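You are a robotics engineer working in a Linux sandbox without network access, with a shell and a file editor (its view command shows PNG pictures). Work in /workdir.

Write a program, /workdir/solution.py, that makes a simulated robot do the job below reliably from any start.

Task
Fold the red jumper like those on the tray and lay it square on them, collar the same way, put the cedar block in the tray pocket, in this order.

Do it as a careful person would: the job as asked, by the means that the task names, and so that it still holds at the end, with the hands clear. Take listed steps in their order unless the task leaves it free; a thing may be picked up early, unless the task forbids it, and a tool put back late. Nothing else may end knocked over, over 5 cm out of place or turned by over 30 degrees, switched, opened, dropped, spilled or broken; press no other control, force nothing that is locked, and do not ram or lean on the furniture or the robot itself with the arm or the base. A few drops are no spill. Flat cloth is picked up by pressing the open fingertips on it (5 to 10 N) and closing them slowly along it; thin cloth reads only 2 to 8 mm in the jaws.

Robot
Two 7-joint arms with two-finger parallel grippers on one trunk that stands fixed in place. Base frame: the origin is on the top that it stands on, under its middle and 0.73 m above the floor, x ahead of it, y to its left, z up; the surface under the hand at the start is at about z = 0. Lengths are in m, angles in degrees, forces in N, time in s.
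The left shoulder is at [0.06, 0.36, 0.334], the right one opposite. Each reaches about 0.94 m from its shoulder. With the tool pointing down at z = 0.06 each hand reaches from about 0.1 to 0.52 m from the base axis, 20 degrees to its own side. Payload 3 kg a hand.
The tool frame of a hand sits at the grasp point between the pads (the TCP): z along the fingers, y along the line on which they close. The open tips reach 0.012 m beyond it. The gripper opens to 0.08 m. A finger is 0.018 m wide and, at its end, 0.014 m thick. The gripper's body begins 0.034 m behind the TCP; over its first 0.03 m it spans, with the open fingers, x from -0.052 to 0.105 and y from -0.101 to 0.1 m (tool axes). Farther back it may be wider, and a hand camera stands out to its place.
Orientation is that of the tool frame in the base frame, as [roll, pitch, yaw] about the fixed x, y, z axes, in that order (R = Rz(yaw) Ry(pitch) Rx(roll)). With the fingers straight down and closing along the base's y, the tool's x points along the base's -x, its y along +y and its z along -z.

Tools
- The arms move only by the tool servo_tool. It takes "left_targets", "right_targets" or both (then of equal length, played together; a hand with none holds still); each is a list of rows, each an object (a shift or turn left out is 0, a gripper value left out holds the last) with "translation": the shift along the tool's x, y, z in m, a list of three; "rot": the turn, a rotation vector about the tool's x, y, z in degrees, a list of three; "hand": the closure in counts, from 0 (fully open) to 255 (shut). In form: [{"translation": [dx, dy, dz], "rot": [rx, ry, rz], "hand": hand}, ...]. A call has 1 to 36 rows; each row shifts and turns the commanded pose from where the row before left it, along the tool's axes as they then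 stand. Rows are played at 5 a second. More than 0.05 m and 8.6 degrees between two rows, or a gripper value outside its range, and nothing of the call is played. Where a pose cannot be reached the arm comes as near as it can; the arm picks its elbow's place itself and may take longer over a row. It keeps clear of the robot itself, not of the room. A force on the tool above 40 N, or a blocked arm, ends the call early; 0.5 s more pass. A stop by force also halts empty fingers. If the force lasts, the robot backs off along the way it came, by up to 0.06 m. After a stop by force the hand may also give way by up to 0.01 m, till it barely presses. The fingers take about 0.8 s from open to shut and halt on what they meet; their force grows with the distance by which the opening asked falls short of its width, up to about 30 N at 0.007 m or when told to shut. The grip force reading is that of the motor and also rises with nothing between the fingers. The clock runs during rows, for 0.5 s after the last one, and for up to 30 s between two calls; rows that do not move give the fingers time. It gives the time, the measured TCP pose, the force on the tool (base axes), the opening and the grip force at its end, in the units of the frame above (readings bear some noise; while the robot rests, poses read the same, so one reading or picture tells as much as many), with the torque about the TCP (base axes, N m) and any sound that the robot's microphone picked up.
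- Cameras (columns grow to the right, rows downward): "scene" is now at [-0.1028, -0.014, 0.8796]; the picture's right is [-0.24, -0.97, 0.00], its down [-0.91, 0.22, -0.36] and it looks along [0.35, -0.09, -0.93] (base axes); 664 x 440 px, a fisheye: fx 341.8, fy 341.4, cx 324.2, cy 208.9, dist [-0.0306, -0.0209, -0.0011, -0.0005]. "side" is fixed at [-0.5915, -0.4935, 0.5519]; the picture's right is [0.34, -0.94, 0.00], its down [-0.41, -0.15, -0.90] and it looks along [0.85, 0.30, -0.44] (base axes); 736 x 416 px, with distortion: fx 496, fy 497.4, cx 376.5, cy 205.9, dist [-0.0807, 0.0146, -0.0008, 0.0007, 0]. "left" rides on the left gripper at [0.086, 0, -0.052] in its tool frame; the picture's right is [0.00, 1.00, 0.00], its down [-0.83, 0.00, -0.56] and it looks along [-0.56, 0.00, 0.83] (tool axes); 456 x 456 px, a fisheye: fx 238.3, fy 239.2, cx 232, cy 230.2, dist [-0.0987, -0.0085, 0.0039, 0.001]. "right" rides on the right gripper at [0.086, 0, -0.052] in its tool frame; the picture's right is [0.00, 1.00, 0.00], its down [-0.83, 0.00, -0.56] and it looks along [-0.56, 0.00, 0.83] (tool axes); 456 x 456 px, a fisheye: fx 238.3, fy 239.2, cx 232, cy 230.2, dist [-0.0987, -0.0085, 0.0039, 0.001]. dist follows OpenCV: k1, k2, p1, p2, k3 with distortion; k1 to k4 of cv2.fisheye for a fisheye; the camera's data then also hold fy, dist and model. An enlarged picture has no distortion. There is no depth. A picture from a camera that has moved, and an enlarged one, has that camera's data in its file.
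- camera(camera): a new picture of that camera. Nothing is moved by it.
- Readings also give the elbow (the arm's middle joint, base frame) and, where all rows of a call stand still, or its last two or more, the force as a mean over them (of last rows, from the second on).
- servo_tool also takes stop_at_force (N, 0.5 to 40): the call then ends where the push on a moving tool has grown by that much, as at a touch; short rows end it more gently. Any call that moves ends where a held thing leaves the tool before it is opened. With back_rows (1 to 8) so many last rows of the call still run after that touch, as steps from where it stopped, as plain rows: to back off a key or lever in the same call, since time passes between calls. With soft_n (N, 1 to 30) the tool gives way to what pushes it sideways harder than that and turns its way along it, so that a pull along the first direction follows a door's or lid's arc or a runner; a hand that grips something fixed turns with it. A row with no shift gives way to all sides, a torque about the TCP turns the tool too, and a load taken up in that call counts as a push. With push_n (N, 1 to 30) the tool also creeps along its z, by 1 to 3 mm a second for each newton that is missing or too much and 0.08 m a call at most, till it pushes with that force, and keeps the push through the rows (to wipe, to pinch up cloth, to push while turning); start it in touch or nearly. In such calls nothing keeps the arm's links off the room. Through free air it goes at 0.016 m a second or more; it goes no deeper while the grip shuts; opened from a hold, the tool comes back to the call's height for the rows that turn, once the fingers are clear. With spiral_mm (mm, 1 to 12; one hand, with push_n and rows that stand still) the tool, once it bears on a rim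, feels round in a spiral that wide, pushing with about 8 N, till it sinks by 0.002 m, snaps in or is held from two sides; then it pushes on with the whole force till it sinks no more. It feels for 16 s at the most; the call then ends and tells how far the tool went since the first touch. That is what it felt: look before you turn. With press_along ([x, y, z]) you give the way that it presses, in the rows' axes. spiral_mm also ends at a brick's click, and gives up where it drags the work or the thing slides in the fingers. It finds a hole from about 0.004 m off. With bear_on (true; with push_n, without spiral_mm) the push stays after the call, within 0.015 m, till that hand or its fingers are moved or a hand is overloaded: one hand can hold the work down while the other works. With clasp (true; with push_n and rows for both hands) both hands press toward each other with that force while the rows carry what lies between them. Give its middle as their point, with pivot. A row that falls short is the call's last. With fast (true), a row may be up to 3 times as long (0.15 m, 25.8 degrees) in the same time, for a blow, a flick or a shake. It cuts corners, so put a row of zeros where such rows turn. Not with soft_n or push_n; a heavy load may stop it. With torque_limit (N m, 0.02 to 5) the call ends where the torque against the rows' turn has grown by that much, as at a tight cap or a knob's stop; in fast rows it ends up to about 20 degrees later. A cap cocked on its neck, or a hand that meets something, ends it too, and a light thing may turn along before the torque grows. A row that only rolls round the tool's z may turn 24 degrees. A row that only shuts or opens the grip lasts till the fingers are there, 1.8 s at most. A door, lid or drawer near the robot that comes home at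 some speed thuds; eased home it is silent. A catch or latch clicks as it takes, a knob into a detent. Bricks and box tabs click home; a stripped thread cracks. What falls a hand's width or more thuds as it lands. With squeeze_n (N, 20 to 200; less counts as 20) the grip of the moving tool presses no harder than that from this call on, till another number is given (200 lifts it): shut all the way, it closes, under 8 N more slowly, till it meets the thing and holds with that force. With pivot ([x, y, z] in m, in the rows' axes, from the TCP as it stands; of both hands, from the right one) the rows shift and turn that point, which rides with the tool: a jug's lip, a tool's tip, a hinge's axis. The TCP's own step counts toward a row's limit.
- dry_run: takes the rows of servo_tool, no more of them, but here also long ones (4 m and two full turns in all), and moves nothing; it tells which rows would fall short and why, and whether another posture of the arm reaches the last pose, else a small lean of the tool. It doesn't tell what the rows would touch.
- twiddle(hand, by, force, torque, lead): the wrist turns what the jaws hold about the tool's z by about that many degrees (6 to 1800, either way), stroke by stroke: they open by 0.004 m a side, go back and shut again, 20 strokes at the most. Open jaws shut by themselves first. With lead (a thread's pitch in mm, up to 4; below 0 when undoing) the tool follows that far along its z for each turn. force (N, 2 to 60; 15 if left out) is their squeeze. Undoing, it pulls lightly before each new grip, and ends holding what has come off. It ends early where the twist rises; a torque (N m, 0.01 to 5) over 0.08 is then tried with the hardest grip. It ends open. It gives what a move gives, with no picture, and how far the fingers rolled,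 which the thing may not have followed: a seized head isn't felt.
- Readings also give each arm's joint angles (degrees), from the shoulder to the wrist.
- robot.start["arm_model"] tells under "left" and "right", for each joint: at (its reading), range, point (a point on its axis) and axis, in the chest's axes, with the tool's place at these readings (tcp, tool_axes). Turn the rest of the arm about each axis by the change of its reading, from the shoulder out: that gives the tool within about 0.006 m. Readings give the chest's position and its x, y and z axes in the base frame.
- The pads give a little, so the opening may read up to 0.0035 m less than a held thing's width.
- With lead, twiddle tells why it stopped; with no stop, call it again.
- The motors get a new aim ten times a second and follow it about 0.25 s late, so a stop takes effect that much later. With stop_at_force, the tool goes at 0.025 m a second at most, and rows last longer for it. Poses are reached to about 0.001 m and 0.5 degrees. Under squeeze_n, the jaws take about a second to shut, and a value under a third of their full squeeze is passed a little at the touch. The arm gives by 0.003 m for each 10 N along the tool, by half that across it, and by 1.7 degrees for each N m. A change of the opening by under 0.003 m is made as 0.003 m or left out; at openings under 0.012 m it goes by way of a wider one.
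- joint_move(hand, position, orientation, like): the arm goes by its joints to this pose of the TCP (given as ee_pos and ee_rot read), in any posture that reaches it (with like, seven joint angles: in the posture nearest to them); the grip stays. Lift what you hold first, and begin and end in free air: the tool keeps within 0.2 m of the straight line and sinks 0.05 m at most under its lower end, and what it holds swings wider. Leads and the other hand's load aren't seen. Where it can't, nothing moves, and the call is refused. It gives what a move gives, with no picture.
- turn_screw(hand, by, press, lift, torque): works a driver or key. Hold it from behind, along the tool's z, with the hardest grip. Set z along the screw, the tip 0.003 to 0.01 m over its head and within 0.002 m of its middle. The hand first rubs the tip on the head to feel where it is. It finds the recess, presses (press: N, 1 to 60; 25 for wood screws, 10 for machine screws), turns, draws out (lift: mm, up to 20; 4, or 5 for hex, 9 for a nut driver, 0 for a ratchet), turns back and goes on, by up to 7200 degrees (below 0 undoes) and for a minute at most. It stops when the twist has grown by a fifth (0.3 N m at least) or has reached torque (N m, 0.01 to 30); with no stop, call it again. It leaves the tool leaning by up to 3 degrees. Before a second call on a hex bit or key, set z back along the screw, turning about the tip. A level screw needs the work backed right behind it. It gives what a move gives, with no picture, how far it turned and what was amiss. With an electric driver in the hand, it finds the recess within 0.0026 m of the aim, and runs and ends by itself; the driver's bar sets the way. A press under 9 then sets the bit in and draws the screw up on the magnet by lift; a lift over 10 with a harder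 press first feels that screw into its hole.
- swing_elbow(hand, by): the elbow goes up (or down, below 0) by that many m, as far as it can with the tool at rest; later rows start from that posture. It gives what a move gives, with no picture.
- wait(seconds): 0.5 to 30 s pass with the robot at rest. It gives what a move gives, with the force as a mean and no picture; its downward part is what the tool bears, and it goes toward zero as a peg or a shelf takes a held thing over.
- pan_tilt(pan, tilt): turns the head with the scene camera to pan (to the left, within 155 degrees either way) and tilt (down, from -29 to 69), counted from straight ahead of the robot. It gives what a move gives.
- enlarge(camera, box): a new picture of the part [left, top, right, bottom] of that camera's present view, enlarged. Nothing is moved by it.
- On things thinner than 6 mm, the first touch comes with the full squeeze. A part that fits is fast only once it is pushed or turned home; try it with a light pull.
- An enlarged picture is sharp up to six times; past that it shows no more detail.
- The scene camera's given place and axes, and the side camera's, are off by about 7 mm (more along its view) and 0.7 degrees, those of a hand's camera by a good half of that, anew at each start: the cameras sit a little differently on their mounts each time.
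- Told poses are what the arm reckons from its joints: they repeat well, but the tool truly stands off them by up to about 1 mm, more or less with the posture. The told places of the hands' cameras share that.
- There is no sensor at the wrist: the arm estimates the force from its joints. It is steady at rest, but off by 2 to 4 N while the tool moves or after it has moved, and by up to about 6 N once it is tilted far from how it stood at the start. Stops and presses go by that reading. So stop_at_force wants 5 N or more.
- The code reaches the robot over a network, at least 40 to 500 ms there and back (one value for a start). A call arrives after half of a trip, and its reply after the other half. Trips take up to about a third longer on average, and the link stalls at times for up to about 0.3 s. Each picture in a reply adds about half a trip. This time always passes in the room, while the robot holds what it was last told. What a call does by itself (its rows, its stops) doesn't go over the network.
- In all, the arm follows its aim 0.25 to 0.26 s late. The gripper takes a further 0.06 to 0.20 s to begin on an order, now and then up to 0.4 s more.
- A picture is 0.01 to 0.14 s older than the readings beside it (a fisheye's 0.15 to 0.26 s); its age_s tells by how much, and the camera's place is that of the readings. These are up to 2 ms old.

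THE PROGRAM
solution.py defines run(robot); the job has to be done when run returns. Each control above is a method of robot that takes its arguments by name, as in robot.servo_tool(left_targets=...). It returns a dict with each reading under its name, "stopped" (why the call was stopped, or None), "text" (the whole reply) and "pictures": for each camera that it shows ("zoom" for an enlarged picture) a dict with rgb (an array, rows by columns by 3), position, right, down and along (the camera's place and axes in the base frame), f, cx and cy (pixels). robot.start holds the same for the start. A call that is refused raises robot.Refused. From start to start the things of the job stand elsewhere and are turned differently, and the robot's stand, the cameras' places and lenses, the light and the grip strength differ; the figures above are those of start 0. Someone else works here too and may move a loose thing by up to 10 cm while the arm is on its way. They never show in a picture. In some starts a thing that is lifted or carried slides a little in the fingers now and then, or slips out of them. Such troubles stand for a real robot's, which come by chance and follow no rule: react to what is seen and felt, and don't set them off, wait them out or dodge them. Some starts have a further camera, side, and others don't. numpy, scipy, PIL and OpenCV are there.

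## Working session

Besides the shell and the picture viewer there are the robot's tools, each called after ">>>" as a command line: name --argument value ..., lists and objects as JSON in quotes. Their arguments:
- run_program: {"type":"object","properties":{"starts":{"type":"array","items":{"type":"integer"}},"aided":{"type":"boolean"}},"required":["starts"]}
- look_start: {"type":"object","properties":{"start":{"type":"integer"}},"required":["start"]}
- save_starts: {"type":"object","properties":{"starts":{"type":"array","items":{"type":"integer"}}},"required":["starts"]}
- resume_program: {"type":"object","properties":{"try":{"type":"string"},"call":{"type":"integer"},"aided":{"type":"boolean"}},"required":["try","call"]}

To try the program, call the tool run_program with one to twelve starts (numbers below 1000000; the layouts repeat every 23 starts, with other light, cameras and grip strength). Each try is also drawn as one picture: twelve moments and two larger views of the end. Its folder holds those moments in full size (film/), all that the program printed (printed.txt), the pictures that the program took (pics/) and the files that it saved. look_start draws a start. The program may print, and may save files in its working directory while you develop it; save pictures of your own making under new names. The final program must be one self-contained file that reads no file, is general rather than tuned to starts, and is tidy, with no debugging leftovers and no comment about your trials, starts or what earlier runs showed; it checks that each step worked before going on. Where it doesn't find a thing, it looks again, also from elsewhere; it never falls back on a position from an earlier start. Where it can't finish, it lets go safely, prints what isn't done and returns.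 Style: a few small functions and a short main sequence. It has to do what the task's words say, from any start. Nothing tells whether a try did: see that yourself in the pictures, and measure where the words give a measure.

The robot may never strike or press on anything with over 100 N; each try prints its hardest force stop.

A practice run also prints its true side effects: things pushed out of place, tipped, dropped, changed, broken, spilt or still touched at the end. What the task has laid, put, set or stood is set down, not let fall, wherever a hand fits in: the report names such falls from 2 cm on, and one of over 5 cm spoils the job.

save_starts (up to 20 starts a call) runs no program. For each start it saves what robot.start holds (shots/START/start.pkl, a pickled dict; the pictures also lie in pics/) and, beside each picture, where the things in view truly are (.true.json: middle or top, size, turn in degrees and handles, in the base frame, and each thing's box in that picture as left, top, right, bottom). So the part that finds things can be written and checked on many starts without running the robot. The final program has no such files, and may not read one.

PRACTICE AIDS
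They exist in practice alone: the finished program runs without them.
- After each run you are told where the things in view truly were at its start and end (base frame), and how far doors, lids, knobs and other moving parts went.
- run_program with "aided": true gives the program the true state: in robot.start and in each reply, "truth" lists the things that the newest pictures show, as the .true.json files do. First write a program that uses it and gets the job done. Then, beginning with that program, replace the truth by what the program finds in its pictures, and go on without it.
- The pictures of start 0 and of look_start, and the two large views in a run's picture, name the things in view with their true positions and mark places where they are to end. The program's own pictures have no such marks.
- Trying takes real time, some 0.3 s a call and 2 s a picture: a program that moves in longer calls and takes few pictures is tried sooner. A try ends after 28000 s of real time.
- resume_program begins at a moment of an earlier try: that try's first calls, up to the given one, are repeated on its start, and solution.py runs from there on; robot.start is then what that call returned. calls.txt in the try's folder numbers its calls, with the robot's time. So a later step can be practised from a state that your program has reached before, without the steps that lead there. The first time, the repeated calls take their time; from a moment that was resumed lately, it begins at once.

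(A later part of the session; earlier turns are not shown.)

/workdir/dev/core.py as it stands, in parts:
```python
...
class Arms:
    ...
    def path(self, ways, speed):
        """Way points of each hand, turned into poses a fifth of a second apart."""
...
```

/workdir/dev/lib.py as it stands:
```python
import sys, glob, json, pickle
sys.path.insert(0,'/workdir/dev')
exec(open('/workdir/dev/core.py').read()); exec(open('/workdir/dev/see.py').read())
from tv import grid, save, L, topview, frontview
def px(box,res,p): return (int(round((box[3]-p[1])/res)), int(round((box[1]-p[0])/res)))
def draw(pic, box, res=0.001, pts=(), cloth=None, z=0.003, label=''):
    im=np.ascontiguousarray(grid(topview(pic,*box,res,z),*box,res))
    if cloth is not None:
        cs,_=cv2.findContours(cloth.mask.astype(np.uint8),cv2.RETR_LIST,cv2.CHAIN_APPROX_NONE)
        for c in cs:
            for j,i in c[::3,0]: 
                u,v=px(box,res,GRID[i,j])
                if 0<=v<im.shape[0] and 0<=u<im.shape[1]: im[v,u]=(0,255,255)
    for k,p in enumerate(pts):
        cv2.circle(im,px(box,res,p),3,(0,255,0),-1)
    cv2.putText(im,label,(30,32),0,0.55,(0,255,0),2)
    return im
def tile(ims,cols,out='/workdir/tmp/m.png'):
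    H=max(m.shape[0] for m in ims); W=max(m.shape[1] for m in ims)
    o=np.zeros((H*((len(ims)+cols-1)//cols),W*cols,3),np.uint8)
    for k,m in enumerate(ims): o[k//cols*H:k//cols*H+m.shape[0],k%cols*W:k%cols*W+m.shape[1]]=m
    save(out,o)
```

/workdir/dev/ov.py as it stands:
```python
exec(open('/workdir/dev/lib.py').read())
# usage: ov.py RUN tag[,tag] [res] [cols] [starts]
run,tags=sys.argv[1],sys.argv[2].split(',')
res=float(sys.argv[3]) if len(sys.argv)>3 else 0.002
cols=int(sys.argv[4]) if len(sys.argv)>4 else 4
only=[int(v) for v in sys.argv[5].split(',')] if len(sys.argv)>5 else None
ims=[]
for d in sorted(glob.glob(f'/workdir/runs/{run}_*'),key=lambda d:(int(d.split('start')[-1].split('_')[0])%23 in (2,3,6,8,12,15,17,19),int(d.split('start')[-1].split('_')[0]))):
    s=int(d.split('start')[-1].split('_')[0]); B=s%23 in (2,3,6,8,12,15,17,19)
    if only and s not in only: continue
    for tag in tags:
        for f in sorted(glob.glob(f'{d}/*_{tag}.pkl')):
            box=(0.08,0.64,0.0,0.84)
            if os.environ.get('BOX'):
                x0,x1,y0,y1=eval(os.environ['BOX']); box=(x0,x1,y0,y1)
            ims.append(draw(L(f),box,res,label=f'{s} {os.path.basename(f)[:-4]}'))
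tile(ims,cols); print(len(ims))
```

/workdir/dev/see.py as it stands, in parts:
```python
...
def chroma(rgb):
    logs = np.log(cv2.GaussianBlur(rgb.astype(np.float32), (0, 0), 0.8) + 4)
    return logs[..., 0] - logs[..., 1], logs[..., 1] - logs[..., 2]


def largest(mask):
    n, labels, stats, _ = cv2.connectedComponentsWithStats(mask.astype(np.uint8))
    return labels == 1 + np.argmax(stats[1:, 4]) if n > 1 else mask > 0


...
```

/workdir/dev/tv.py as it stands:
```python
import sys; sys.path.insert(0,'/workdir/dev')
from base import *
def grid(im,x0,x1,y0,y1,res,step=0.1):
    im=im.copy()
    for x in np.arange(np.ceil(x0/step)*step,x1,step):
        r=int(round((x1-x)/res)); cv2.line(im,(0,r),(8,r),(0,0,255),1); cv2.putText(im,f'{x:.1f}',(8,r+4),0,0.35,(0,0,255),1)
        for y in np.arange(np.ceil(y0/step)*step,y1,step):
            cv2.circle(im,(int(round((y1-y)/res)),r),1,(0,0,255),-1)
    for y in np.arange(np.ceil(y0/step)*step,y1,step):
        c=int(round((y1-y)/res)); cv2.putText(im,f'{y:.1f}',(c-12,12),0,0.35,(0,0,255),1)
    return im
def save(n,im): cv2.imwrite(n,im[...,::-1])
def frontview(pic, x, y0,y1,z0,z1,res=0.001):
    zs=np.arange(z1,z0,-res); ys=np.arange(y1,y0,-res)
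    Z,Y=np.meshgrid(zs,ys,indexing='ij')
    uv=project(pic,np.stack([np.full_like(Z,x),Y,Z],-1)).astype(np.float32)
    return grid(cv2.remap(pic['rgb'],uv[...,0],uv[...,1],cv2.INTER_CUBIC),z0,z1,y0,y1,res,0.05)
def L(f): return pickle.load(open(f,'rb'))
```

>>> run_program --starts '[0,24,50,5,30,55,33,2,26,52,8,35]' --aided true

```text
start 0: the program ran to its end; ended at 73 s after 37 calls; force stops 0; side effects: none; picture: runs/011_start0/film.png
truly, at the start (base frame, m): red jumper middle [0.144, -0.689, 0.023], its own corners (two of the hem, then the upper outer ends) [[0.121, -0.622, 0.003], [0.22, -0.787, 0.003], [0.138, -0.76, 0.035], [0.118, -0.665, 0.001]], the middle of its top edge [0.207, -0.698, 0.004], 19% lying open; cedar block middle [0.006, -0.122, 0.011], turned 39.0 degrees; tray pocket top [0.372, -0.019, 0.006], turned -111.0 degrees; knitwear tray middle [0.259, 0.025, 0.015], turned -111.0 degrees
truly, at the end (base frame, m): red jumper middle [0.305, -0.466, 0.009], its own corners (two of the hem, then the upper outer ends) [[0.19, -0.218, 0.004], [0.49, -0.472, 0.004], [0.403, -0.607, 0.002], [0.198, -0.435, 0.027]], the middle of its top edge [0.235, -0.583, 0.002], 46% lying open; cedar block middle [0.006, -0.122, 0.011], turned 39.0 degrees; tray pocket top [0.372, -0.019, 0.006], turned -111.0 degrees; folded grey jumper middle [0.203, 0.041, 0.044], turned -110.0 degrees; knitwear tray middle [0.259, 0.025, 0.015], turned -111.0 degrees; folded cream jumper middle [0.208, 0.046, 0.019], turned -113.0 degrees

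start 24: the program ran to its end; ended at 92 s after 37 calls; force stops 0; side effects: none; picture: runs/011_start24/film.png
truly, at the start (base frame, m): red jumper middle [0.163, -0.692, 0.023], its own corners (two of the hem, then the upper outer ends) [[0.114, -0.642, 0.003], [0.275, -0.747, 0.003], [0.189, -0.759, 0.035], [0.13, -0.682, 0.001]], the middle of its top edge [0.224, -0.673, 0.004], 19% lying open; cedar block middle [0.013, -0.156, 0.011], turned 9.0 degrees; tray pocket top [0.369, 0.094, 0.006], turned -90.0 degrees
truly, at the end (base frame, m): red jumper middle [0.35, -0.424, 0.009], its own corners (two of the hem, then the upper outer ends) [[0.223, -0.178, 0.002], [0.542, -0.44, 0.007], [0.486, -0.4, 0.001], [0.305, -0.301, 0.001]], the middle of its top edge [0.421, -0.326, 0.002], 62% lying open; cedar block middle [0.013, -0.156, 0.011], turned 9.0 degrees; tray pocket top [0.369, 0.094, 0.006], turned -90.0 degrees; knitwear tray middle [0.248, 0.095, 0.015], turned -90.0 degrees; folded grey jumper middle [0.19, 0.09, 0.044], turned -89.0 degrees; folded cream jumper middle [0.196, 0.098, 0.019], turned -92.0 degrees

start 50: the program ran to its end; ended at 23 s after 15 calls; force stops 2, the hardest at 40 N; side effects: none; picture: runs/011_start50/film.png
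truly, at the start (base frame, m): red jumper middle [0.197, -0.608, 0.023], its own corners (two of the hem, then the upper outer ends) [[0.158, -0.55, 0.003], [0.297, -0.683, 0.003], [0.21, -0.679, 0.035], [0.167, -0.592, 0.001]], the middle of its top edge [0.26, -0.601, 0.004], 19% lying open; cedar block middle [0.0, -0.117, 0.011], turned -96.0 degrees; tray pocket top [0.391, 0.06, 0.006], turned -89.0 degrees
truly, at the end (base frame, m): red jumper middle [0.197, -0.608, 0.023], its own corners (two of the hem, then the upper outer ends) [[0.158, -0.55, 0.003], [0.3, -0.682, 0.005], [0.21, -0.679, 0.035], [0.167, -0.592, 0.001]], the middle of its top edge [0.26, -0.601, 0.004], 19% lying open; cedar block middle [0.0, -0.117, 0.011], turned -96.0 degrees; tray pocket top [0.391, 0.06, 0.006], turned -89.0 degrees; folded grey jumper middle [0.212, 0.05, 0.044], turned -87.0 degrees; knitwear tray middle [0.27, 0.057, 0.015], turned -89.0 degrees; folded cream jumper middle [0.217, 0.058, 0.019], turned -90.0 degrees

start 5: the program ran to its end; ended at 79 s after 37 calls; force stops 0; side effects: none; picture: runs/011_start5/film.png
truly, at the start (base frame, m): red jumper middle [0.126, -0.657, 0.023], its own corners (two of the hem, then the upper outer ends) [[0.093, -0.595, 0.003], [0.217, -0.742, 0.003], [0.131, -0.729, 0.035], [0.097, -0.638, 0.001]], the middle of its top edge [0.189, -0.656, 0.004], 19% lying open; cedar block middle [0.004, -0.183, 0.011], turned 82.0 degrees; tray pocket top [0.383, -0.03, 0.006], turned -93.0 degrees; knitwear tray middle [0.262, -0.023, 0.015], turned -93.0 degrees; folded grey jumper middle [0.204, -0.025, 0.044], turned -92.0 degrees; folded cream jumper middle [0.213, -0.017, 0.019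], turned -95.0 degrees
truly, at the end (base frame, m): red jumper middle [0.342, -0.417, 0.009], its own corners (two of the hem, then the upper outer ends) [[0.22, -0.216, 0.004], [0.573, -0.417, 0.005], [0.472, -0.361, 0.003], [0.285, -0.302, 0.001]], the middle of its top edge [0.42, -0.372, 0.031], 62% lying open; cedar block middle [0.004, -0.183, 0.011], turned 82.0 degrees; tray pocket top [0.383, -0.03, 0.006], turned -93.0 degrees; folded grey jumper middle [0.204, -0.025, 0.044], turned -92.0 degrees; knitwear tray middle [0.262, -0.023, 0.015], turned -93.0 degrees; folded cream jumper middle [0.213, -0.017, 0.019], turned -95.0 degrees

start 30: the program ran to its end; ended at 75 s after 37 calls; force stops 0; side effects: none; picture: runs/011_start30/film.png
truly, at the start (base frame, m): red jumper middle [0.14, -0.67, 0.023], its own corners (two of the hem, then the upper outer ends) [[0.121, -0.602, 0.003], [0.212, -0.772, 0.003], [0.131, -0.741, 0.035], [0.116, -0.645, 0.001]], the middle of its top edge [0.203, -0.682, 0.004], 19% lying open; cedar block middle [-0.001, -0.14, 0.011], turned -92.0 degrees; tray pocket top [0.368, -0.014, 0.006], turned -92.0 degrees; knitwear tray middle [0.247, -0.008, 0.015], turned -92.0 degrees; folded grey jumper middle [0.189, -0.011, 0.044], turned -91.0 degrees; folded cream jumper middle [0.197, -0.004, 0.019], turned -94.0 degrees
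truly, at the end (base frame, m): red jumper middle [0.302, -0.46, 0.009], its own corners (two of the hem, then the upper outer ends) [[0.174, -0.201, 0.003], [0.489, -0.444, 0.004], [0.408, -0.596, 0.001], [0.196, -0.432, 0.02]], the middle of its top edge [0.239, -0.579, 0.002], 46% lying open; cedar block middle [-0.001, -0.14, 0.011], turned -92.0 degrees; tray pocket top [0.368, -0.014, 0.006], turned -92.0 degrees; knitwear tray middle [0.247, -0.008, 0.015], turned -92.0 degrees; folded grey jumper middle [0.189, -0.011, 0.044], turned -91.0 degrees; folded cream jumper middle [0.197, -0.004, 0.019], turned -94.0 degrees

start 55: the program ran to its end; ended at 22 s after 15 calls; force stops 2, the hardest at 40 N; side effects: none; picture: runs/011_start55/film.png
truly, at the start (base frame, m): red jumper middle [0.181, -0.647, 0.023], its own corners (two of the hem, then the upper outer ends) [[0.169, -0.578, 0.003], [0.24, -0.756, 0.003], [0.163, -0.717, 0.035], [0.159, -0.62, 0.001]], the middle of its top edge [0.241, -0.666, 0.004], 19% lying open; cedar block middle [0.031, -0.15, 0.011], turned 177.0 degrees; tray pocket top [0.35, 0.006, 0.006], turned -91.0 degrees; knitwear tray middle [0.229, 0.007, 0.015], turned -91.0 degrees; folded grey jumper middle [0.171, 0.002, 0.044], turned -89.0 degrees; folded cream jumper middle [0.177, 0.01, 0.019], turned -92.0 degrees
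truly, at the end (base frame, m): red jumper middle [0.181, -0.647, 0.023], its own corners (two of the hem, then the upper outer ends) [[0.169, -0.578, 0.003], [0.241, -0.756, 0.004], [0.163, -0.717, 0.035], [0.159, -0.62, 0.001]], the middle of its top edge [0.241, -0.666, 0.004], 19% lying open; cedar block middle [0.031, -0.15, 0.011], turned 177.0 degrees; tray pocket top [0.35, 0.006, 0.006], turned -91.0 degrees; folded grey jumper middle [0.171, 0.002, 0.044], turned -89.0 degrees; knitwear tray middle [0.229, 0.007, 0.015], turned -91.0 degrees; folded cream jumper middle [0.177, 0.01, 0.019], turned -92.0 degrees

start 33: the program ran to its end; ended at 122 s after 44 calls; force stops 0; side effects: jumper is still touched; picture: runs/011_start33/film.png
truly, at the start (base frame, m): red jumper middle [0.112, -0.597, 0.023], its own corners (two of the hem, then the upper outer ends) [[0.058, -0.552, 0.003], [0.228, -0.642, 0.003], [0.143, -0.661, 0.035], [0.078, -0.59, 0.001]], the middle of its top edge [0.17, -0.572, 0.004], 19% lying open; cedar block middle [0.033, -0.135, 0.011], turned 132.0 degrees; tray pocket top [0.365, 0.146, 0.006], turned -64.0 degrees
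truly, at the end (base frame, m): red jumper middle [0.358, -0.412, 0.015], its own corners (two of the hem, then the upper outer ends) [[0.457, -0.321, 0.003], [0.537, -0.447, 0.006], [0.413, -0.37, 0.001], [0.32, -0.348, 0.02]], the middle of its top edge [0.291, -0.314, 0.021], 42% lying open; cedar block middle [0.033, -0.135, 0.011], turned 132.0 degrees; tray pocket top [0.365, 0.146, 0.006], turned -64.0 degrees; red spindle cap middle [0.172, -0.36, -0.294], turned -90.0 degrees; folded grey jumper middle [0.206, 0.062, 0.044], turned -63.0 degrees; pale swift arm middle [0.097, -0.29, -0.299], turned -90.0 degrees; folded cream jumper middle [0.205, 0.08, 0.019], turned -65.0 degrees; knitwear tray middle [0.256, 0.092, 0.015], turned -64.0 degrees; swift foot middle [0.262, -0.07, -0.297], turned -90.0 degrees

start 2: the program ran to its end; ended at 128 s after 57 calls; force stops 0; side effects: none; picture: runs/011_start2/film.png
truly, at the start (base frame, m): red jumper middle [0.268, 0.689, 0.023], its own corners (two of the hem, then the upper outer ends) [[0.296, 0.624, 0.003], [0.183, 0.78, 0.003], [0.268, 0.76, 0.035], [0.296, 0.668, 0.001]], the middle of its top edge [0.204, 0.692, 0.004], 18% lying open; cedar block middle [0.408, 0.178, 0.011], turned -119.0 degrees; tray pocket top [0.141, -0.059, 0.006], turned 96.0 degrees; folded grey jumper middle [0.319, -0.034, 0.044], turned 98.0 degrees; folded cream jumper middle [0.317, -0.048, 0.019], turned 95.0 degrees
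truly, at the end (base frame, m): red jumper middle [0.359, 0.394, -0.016], its own corners (two of the hem, then the upper outer ends) [[0.437, 0.283, -0.216], [0.418, 0.525, 0.005], [0.268, 0.547, 0.001], [0.469, 0.386, -0.055]], the middle of its top edge [0.419, 0.512, 0.004], 56% lying open; cedar block middle [0.416, -0.38, 0.011], turned 180.0 degrees; tray pocket top [0.141, -0.059, 0.006], turned 96.0 degrees; skein peg middle [0.153, 0.32, -0.257], turned 90.0 degrees; folded grey jumper middle [0.319, -0.034, 0.044], turned 98.0 degrees; knitwear tray middle [0.262, -0.046, 0.015], turned 96.0 degrees; folded cream jumper middle [0.317, -0.048, 0.019], turned 95.0 degrees; skein peg middle [0.153, 0.41, -0.257], turned 90.0 degrees; skein peg middle [0.073, 0.32, -0.257], turned 90.0 degrees; red spindle cap middle [0.228, 0.36, -0.294], turned 90.0 degrees; pale swift arm middle [0.303, 0.29, -0.299], turned 90.0 degrees; swift foot middle [0.138, 0.07, -0.297], turned 90.0 degrees; green work board middle [0.063, 0.07, -0.301], turned 90.0 degrees

start 26: the program ran to its end; ended at 101 s after 49 calls; force stops 0; side effects: none; picture: runs/011_start26/film.png
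truly, at the start (base frame, m): red jumper middle [0.287, 0.67, 0.023], its own corners (two of the hem, then the upper outer ends) [[0.311, 0.604, 0.003], [0.208, 0.766, 0.003], [0.291, 0.741, 0.035], [0.313, 0.647, 0.001]], the middle of its top edge [0.223, 0.677, 0.004], 19% lying open; cedar block middle [0.371, 0.134, 0.011], turned 21.0 degrees; tray pocket top [0.12, -0.032, 0.006], turned 83.0 degrees; folded grey jumper middle [0.299, -0.048, 0.044], turned 84.0 degrees; folded cream jumper middle [0.291, -0.055, 0.019], turned 82.0 degrees; knitwear tray middle [0.241, -0.046, 0.015], turned 83.0 degrees
truly, at the end (base frame, m): red jumper middle [0.323, 0.415, -0.016], its own corners (two of the hem, then the upper outer ends) [[0.158, 0.222, 0.003], [0.468, 0.504, -0.233], [0.447, 0.396, 0.009], [0.217, 0.379, 0.001]], the middle of its top edge [0.376, 0.351, 0.002], 55% lying open; cedar block middle [0.402, -0.38, 0.011], turned 0.0 degrees; tray pocket top [0.12, -0.032, 0.006], turned 83.0 degrees; folded grey jumper middle [0.299, -0.048, 0.044], turned 84.0 degrees; folded cream jumper middle [0.291, -0.055, 0.019], turned 82.0 degrees; knitwear tray middle [0.241, -0.046, 0.015], turned 83.0 degrees

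start 52: the program ran to its end; ended at 68 s after 32 calls; force stops 2, the hardest at 40 N; side effects: jumper is still touched; picture: runs/011_start52/film.png
truly, at the start (base frame, m): red jumper middle [0.278, 0.681, 0.023], its own corners (two of the hem, then the upper outer ends) [[0.302, 0.615, 0.003], [0.199, 0.777, 0.003], [0.282, 0.752, 0.035], [0.304, 0.658, 0.001]], the middle of its top edge [0.215, 0.688, 0.004], 19% lying open; cedar block middle [0.404, 0.185, 0.011], turned 87.0 degrees; tray pocket top [0.151, -0.033, 0.006], turned 86.0 degrees; folded grey jumper middle [0.33, -0.039, 0.044], turned 88.0 degrees; folded cream jumper middle [0.321, -0.046, 0.019], turned 85.0 degrees
truly, at the end (base frame, m): red jumper middle [0.364, 0.504, 0.1], its own corners (two of the hem, then the upper outer ends) [[0.352, 0.208, 0.004], [0.375, 0.586, 0.412], [0.421, 0.623, 0.159], [0.323, 0.396, 0.018]], the middle of its top edge [0.401, 0.534, 0.04], 25% lying open; cedar block middle [0.409, -0.38, 0.011], turned 0.0 degrees; tray pocket top [0.151, -0.033, 0.006], turned 86.0 degrees; folded grey jumper middle [0.33, -0.039, 0.044], turned 88.0 degrees; folded cream jumper middle [0.321, -0.046, 0.019], turned 85.0 degrees; knitwear tray middle [0.272, -0.041, 0.015], turned 86.0 degrees

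start 8: the program ran to its end; ended at 87 s after 46 calls; force stops 0; side effects: none; picture: runs/011_start8/film.png
truly, at the start (base frame, m): red jumper middle [0.258, 0.582, 0.023], its own corners (two of the hem, then the upper outer ends) [[0.291, 0.521, 0.003], [0.166, 0.667, 0.003], [0.252, 0.654, 0.035], [0.287, 0.564, 0.001]], the middle of its top edge [0.194, 0.581, 0.004], 19% lying open; cedar block middle [0.339, 0.055, 0.011], turned 35.0 degrees; tray pocket top [0.112, -0.125, 0.006], turned 88.0 degrees; folded grey jumper middle [0.291, -0.126, 0.044], turned 89.0 degrees; folded cream jumper middle [0.284, -0.133, 0.019], turned 87.0 degrees
truly, at the end (base frame, m): red jumper middle [0.307, 0.456, -0.026], its own corners (two of the hem, then the upper outer ends) [[0.176, 0.181, 0.003], [0.457, 0.524, -0.252], [0.426, 0.477, -0.095], [0.275, 0.31, 0.001]], the middle of its top edge [0.419, 0.347, 0.002], 59% lying open; cedar block middle [0.359, -0.379, 0.011], turned 0.0 degrees; tray pocket top [0.112, -0.125, 0.006], turned 88.0 degrees; folded grey jumper middle [0.291, -0.126, 0.044], turned 89.0 degrees; folded cream jumper middle [0.284, -0.133, 0.019], turned 87.0 degrees; knitwear tray middle [0.233, -0.129, 0.015], turned 88.0 degrees

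start 35: the program ran to its end; ended at 116 s after 53 calls; force stops 0; side effects: jumper is still touched; picture: runs/011_start35/film.png
truly, at the start (base frame, m): red jumper middle [0.232, 0.577, 0.023], its own corners (two of the hem, then the upper outer ends) [[0.287, 0.534, 0.003], [0.114, 0.618, 0.003], [0.198, 0.64, 0.035], [0.266, 0.572, 0.001]], the middle of its top edge [0.174, 0.551, 0.004], 19% lying open; cedar block middle [0.37, 0.164, 0.011], turned 79.0 degrees; tray pocket top [0.134, -0.065, 0.006], turned 85.0 degrees; folded grey jumper middle [0.313, -0.076, 0.044], turned 86.0 degrees; folded cream jumper middle [0.304, -0.083, 0.019], turned 83.0 degrees; knitwear tray middle [0.255, -0.076, 0.015], turned 85.0 degrees
truly, at the end (base frame, m): red jumper middle [0.374, 0.425, -0.002], its own corners (two of the hem, then the upper outer ends) [[0.471, 0.34, -0.135], [0.472, 0.542, -0.106], [0.401, 0.407, 0.007], [0.33, 0.291, 0.018]], the middle of its top edge [0.288, 0.311, 0.037], 46% lying open; cedar block middle [0.419, -0.381, 0.011], turned 1.0 degrees; tray pocket top [0.134, -0.065, 0.006], turned 85.0 degrees; knitwear tray middle [0.255, -0.076, 0.015], turned 85.0 degrees; folded grey jumper middle [0.313, -0.076, 0.044], turned 86.0 degrees; folded cream jumper middle [0.304, -0.083, 0.019], turned 83.0 degrees
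```

```bash
cd /workdir; for d in runs/011_*; do echo "== $d"; grep -E "MISSED|Trouble|Error|REFUSED|stopped|out of reach|leant|^hem|^outer|^cuff" $d/log.txt | cut -c1-220; tail -1 $d/calls.txt | cut -c1-80; done; python3 dev/ov.py 011 Tlay 0.002 4
```

```text
== runs/011_start0
cuff [0.416 0.238] [-0.078  0.997]
hem [0.443 0.261] [0.453 0.503] 0.243
outer [0.53  0.548] -124.315 0.091
    raise Trouble(f"the {self.name[hand]} hand can't reach {np.round(xy * self.mirror[:2], 2)}")
<run_path>.Trouble: the left hand can't reach [ 0.46 -0.51]
37 72.8 s camera
== runs/011_start2
[21] joint_move REFUSED it found no way there; nothing moved
cuff [0.355 0.252] [-0.005  1.   ]
hem [0.369 0.345] [0.341 0.58 ] 0.237
outer [0.467 0.63 ] -86.088 0.301
[52] servo_tool real 35 sim 124.4  ["right hand out of reach, approached as far as the arm can: row 21 (row 21: the arm would meet the robot's body; short by 0.009 m and 1.0 degrees)"]
[55] servo_tool real 5 sim 127.2  ["right hand out of reach, approached as far as the arm can: row 1 (row 1: the arm would meet the robot's body; short by 0.027 m and 0.0 degrees)"]
    raise Trouble(reply["stopped"] or "a hand fell short")
<run_path>.Trouble: a hand fell short
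56 127.7 s camera
== runs/011_start24
cuff [0.429 0.191] [-0.19   0.982]
hem [0.483 0.271] [0.484 0.513] 0.242
outer [0.542 0.543] -96.604 0.139
    raise Trouble(f"the {self.name[hand]} hand can't reach {np.round(xy * self.mirror[:2], 2)}")
<run_path>.Trouble: the left hand can't reach [ 0.5  -0.43]
37 91.7 s camera
== runs/011_start26
cuff [0.378 0.259] [0.123 0.992]
hem [0.394 0.25 ] [0.399 0.485] 0.235
outer [0.342 0.598] -90.518 0.262
[46] joint_move REFUSED it found no way there; nothing moved
[47] servo_tool real 5 sim 100.8  ['right hand out of reach, approached as far as the arm can: row 10 (row 10: the arm would meet the other arm; short by 0.008 m and 0.0 degrees)']
    raise Trouble(reply["stopped"] or "a hand fell short")
<run_path>.Trouble: a hand fell short
48 101.1 s camera
== runs/011_start30
cuff [0.421 0.244] [-0.05   0.999]
hem [0.443 0.263] [0.457 0.499] 0.237
outer [0.452 0.575] -109.202 0.135
    raise Trouble(f"the {self.name[hand]} hand can't reach {np.round(xy * self.mirror[:2], 2)}")
<run_path>.Trouble: the left hand can't reach [ 0.39 -0.48]
37 74.6 s camera
== runs/011_start33
cuff [0.435 0.243] [-0.091  0.996]
hem [0.466 0.251] [0.483 0.489] 0.239
outer [0.397 0.571] -94.097 0.254
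[42] servo_tool real 33 sim 120.7  ["left hand out of reach, approached as far as the arm can: row 18 (row 18: the arm would meet the robot's body; short by 0.004 m and 0.0 degrees)"]
    raise Trouble(reply["stopped"] or "a hand fell short")
<run_path>.Trouble: a hand fell short
44 121.6 s camera
== runs/011_start35
cuff [0.402 0.193] [-0.174  0.985]
hem [0.468 0.307] [0.473 0.522] 0.215
outer [0.417 0.605] -86.463 0.248
[51] servo_tool real 32 sim 115.1  ["right hand out of reach, approached as far as the arm can: row 18 (row 18: the arm would meet the robot's body; short by 0.008 m and 1.0 degrees)"]
    raise Trouble(reply["stopped"] or "a hand fell short")
<run_path>.Trouble: a hand fell short
53 115.5 s camera
== runs/011_start5
cuff [0.436 0.261] [-0.266  0.964]
hem [0.451 0.267] [0.458 0.503] 0.236
outer [0.558 0.488] -90.194 0.06
    raise Trouble(f"the {self.name[hand]} hand can't reach {np.round(xy * self.mirror[:2], 2)}")
<run_path>.Trouble: the left hand can't reach [ 0.53 -0.45]
37 79.2 s camera
== runs/011_start50
[9] servo_tool real 16 sim 16.9 stopped in row 6 (right hand): the force on the tool passed its limit at 40 N (the readings are from after the 
MISSED ['near']
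[12] servo_tool real 13 sim 21.4 stopped in row 7 (right hand): the force on the tool passed its limit at 40 N (the readings are from after the 
MISSED ['near']
    raise Trouble('missed')
<run_path>.Trouble: missed
15 23.0 s camera
== runs/011_start52
[21] joint_move REFUSED it found no way there; nothing moved
cuff [0.362 0.218] [0.194 0.981]
[26] servo_tool real 41 sim 60.0 stopped in row 9 (right hand): the force on the tool passed its limit at 40 N (the readings are from after the 
MISSED ['far']
[29] servo_tool real 18 sim 65.5 stopped in row 6 (right hand): the force on the tool passed its limit at 40 N (the readings are from after the 
MISSED ['far']
    raise Trouble('missed')
<run_path>.Trouble: missed
31 67.8 s camera
== runs/011_start55
[9] servo_tool real 11 sim 15.5 stopped in row 6 (right hand): the force on the tool passed its limit at 40 N (the readings are from after the 
MISSED ['near']
[12] servo_tool real 12 sim 20.0 stopped in row 6 (right hand): the force on the tool passed its limit at 40 N (the readings are from after the 
MISSED ['near']
    raise Trouble('missed')
<run_path>.Trouble: missed
15 21.7 s camera
== runs/011_start8
cuff [0.361 0.233] [0.246 0.969]
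hem [0.395 0.263] [0.413 0.489] 0.227
outer [0.362 0.616] -69.388 0.264
    raise Trouble(f"the {self.name[hand]} hand can't reach {np.round(xy * self.mirror[:2], 2)}")
<run_path>.Trouble: the right hand can't reach [0.42 0.38]
46 87.1 s camera
9
```

View /workdir/tmp/m.png

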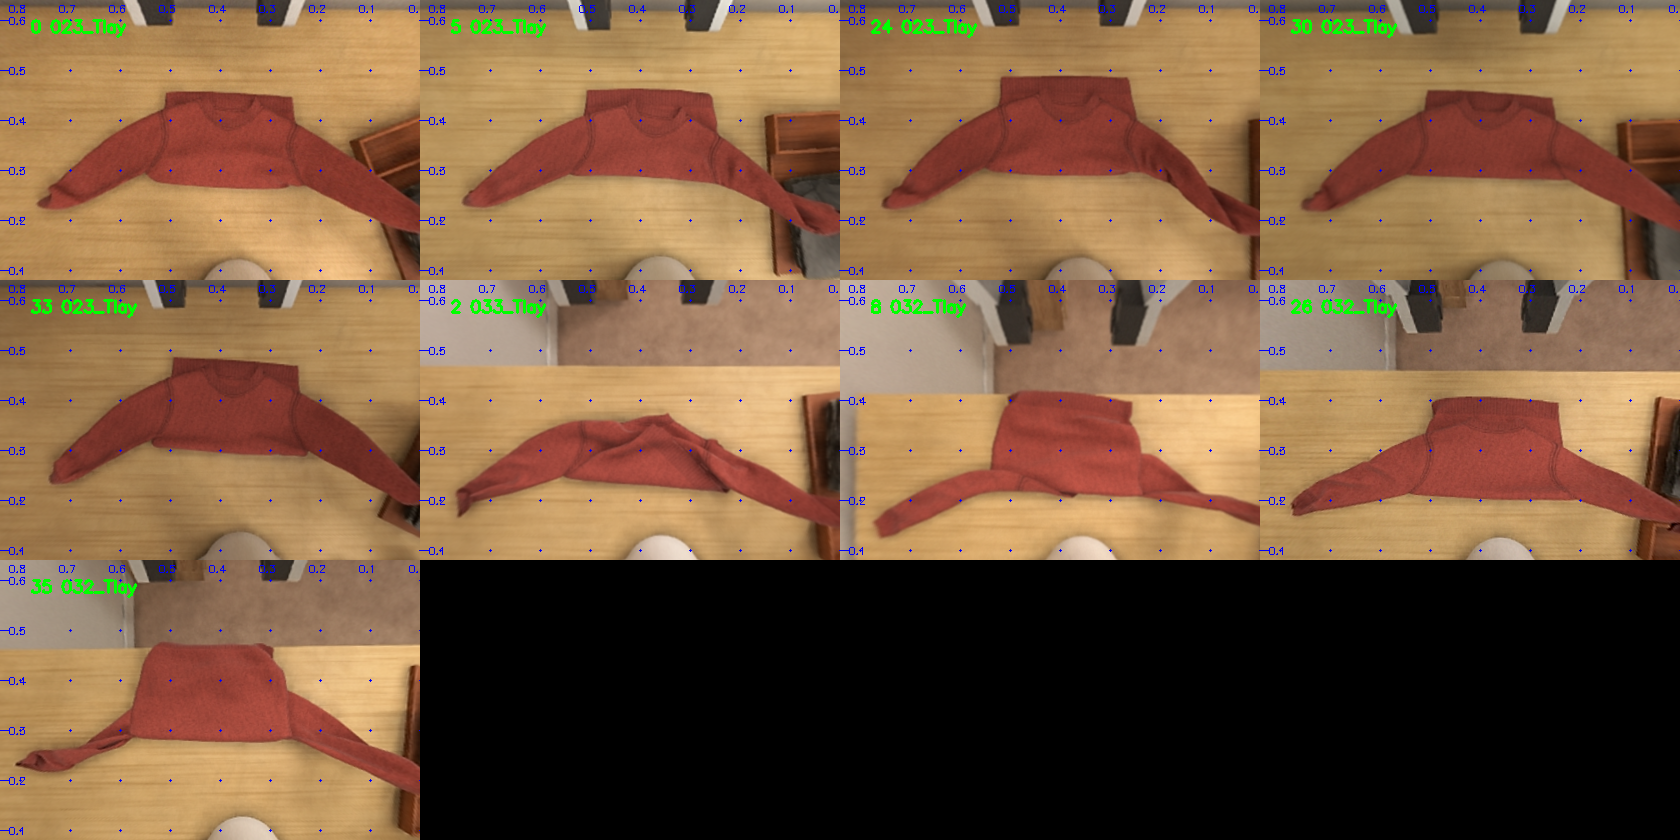

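```bash
cd /workdir; python3 dev/ov.py 011 flat 0.0016 3; cp tmp/m.png tmp/m2.png; python3 dev/ov.py 011 Tlay 0.002 4
```

```text
9
9
```

View /workdir/tmp/m2.png

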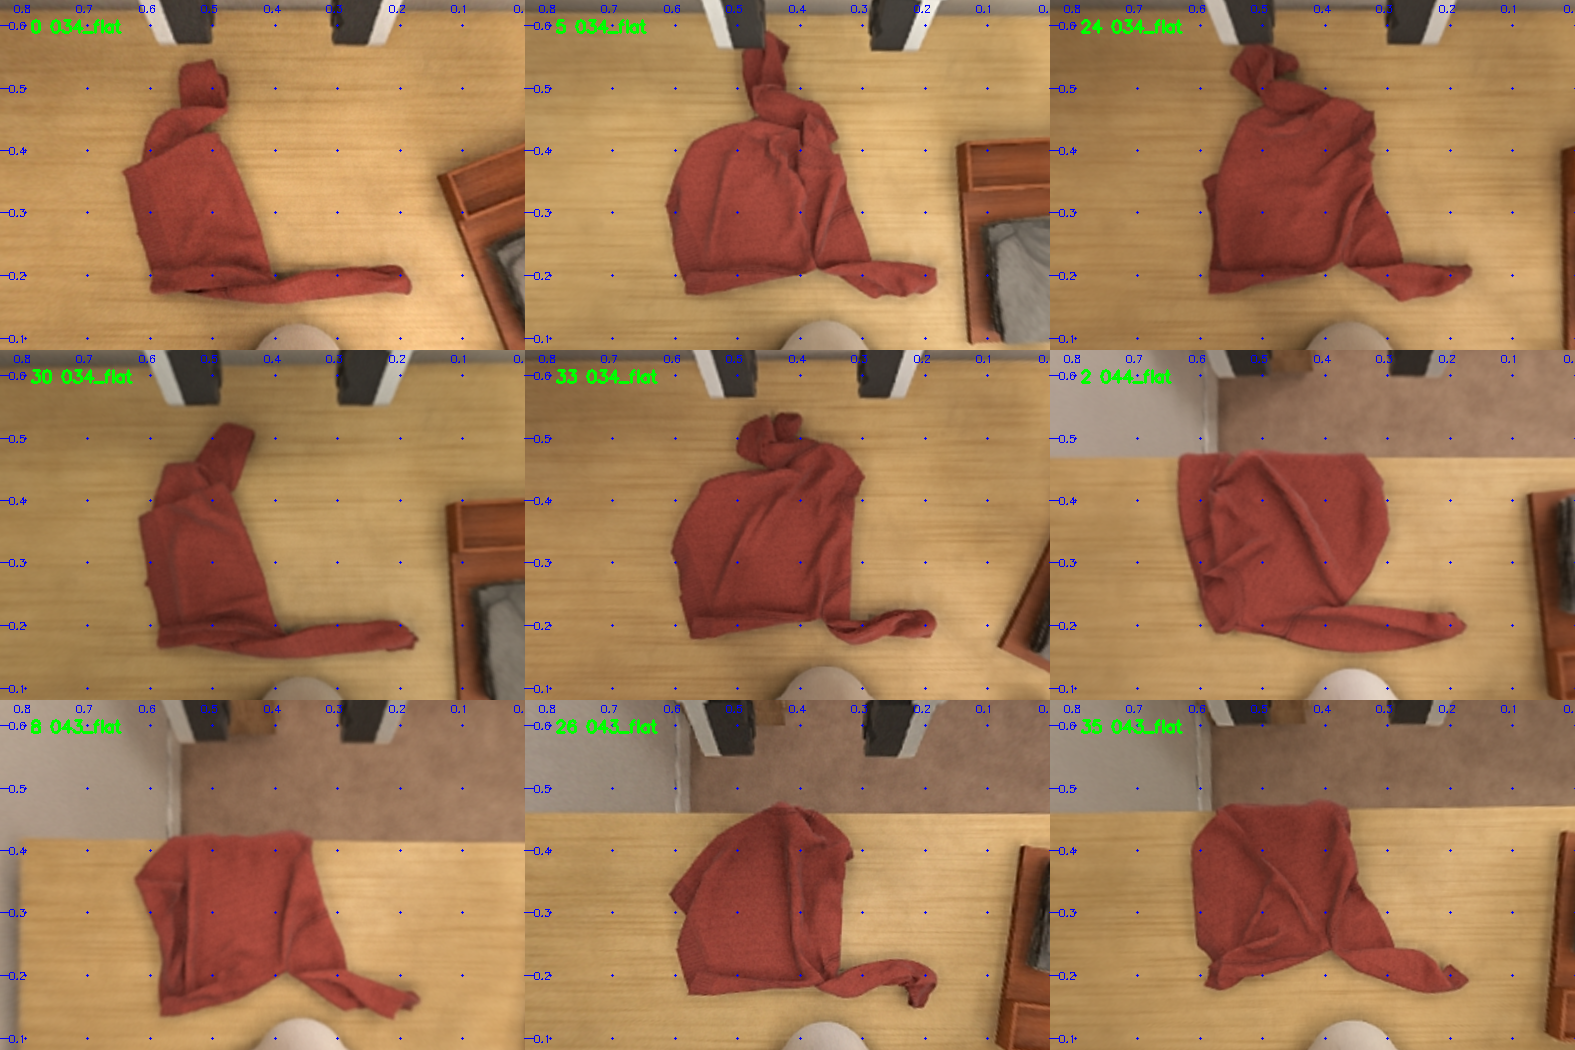

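```bash
cd /workdir; cat > dev/raw.py <<'EOF'
exec(open('/workdir/dev/lib.py').read())
# raw.py RUN tag scale cols [starts]  : raw pictures, cropped round the red cloth
run,tags=sys.argv[1],sys.argv[2].split(','); sc=float(sys.argv[3]); cols=int(sys.argv[4])
only=[int(v) for v in sys.argv[5].split(',')] if len(sys.argv)>5 else None
ims=[]
def num(d): return int(d.split('start')[-1].split('_')[0])
for d in sorted(glob.glob(f'/workdir/runs/{run}_*'),key=lambda d:(num(d)%23 in (2,3,6,8,12,15,17,19),num(d))):
    if only and num(d) not in only: continue
    for f in sorted(glob.glob(f'{d}/*.pkl')):
        if os.path.basename(f)[4:-4] not in tags: continue
        im=L(f)['rgb']
        if os.environ.get('CROP'):
            a,b=chroma(im); m=largest((a>0.7)&(b<0.22)); ys,xs=np.nonzero(m); H=int(os.environ['CROP'])//2
            if len(ys):
                cy,cx=int(np.clip((ys.min()+ys.max())/2,H,im.shape[0]-H)),int(np.clip((xs.min()+xs.max())/2,H,im.shape[1]-H)); im=im[cy-H:cy+H,cx-H:cx+H]
        im=cv2.resize(im,None,fx=sc,fy=sc,interpolation=cv2.INTER_CUBIC if sc>1 else cv2.INTER_AREA)
        cv2.putText(im,f'{num(d)} {os.path.basename(f)[:-4]}',(5,16),0,0.5,(0,255,0),2); ims.append(im)
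tile(ims,cols); print(len(ims))
EOF
python3 dev/raw.py 011 T,rough,hang 0.65 4
```

```text
21
```

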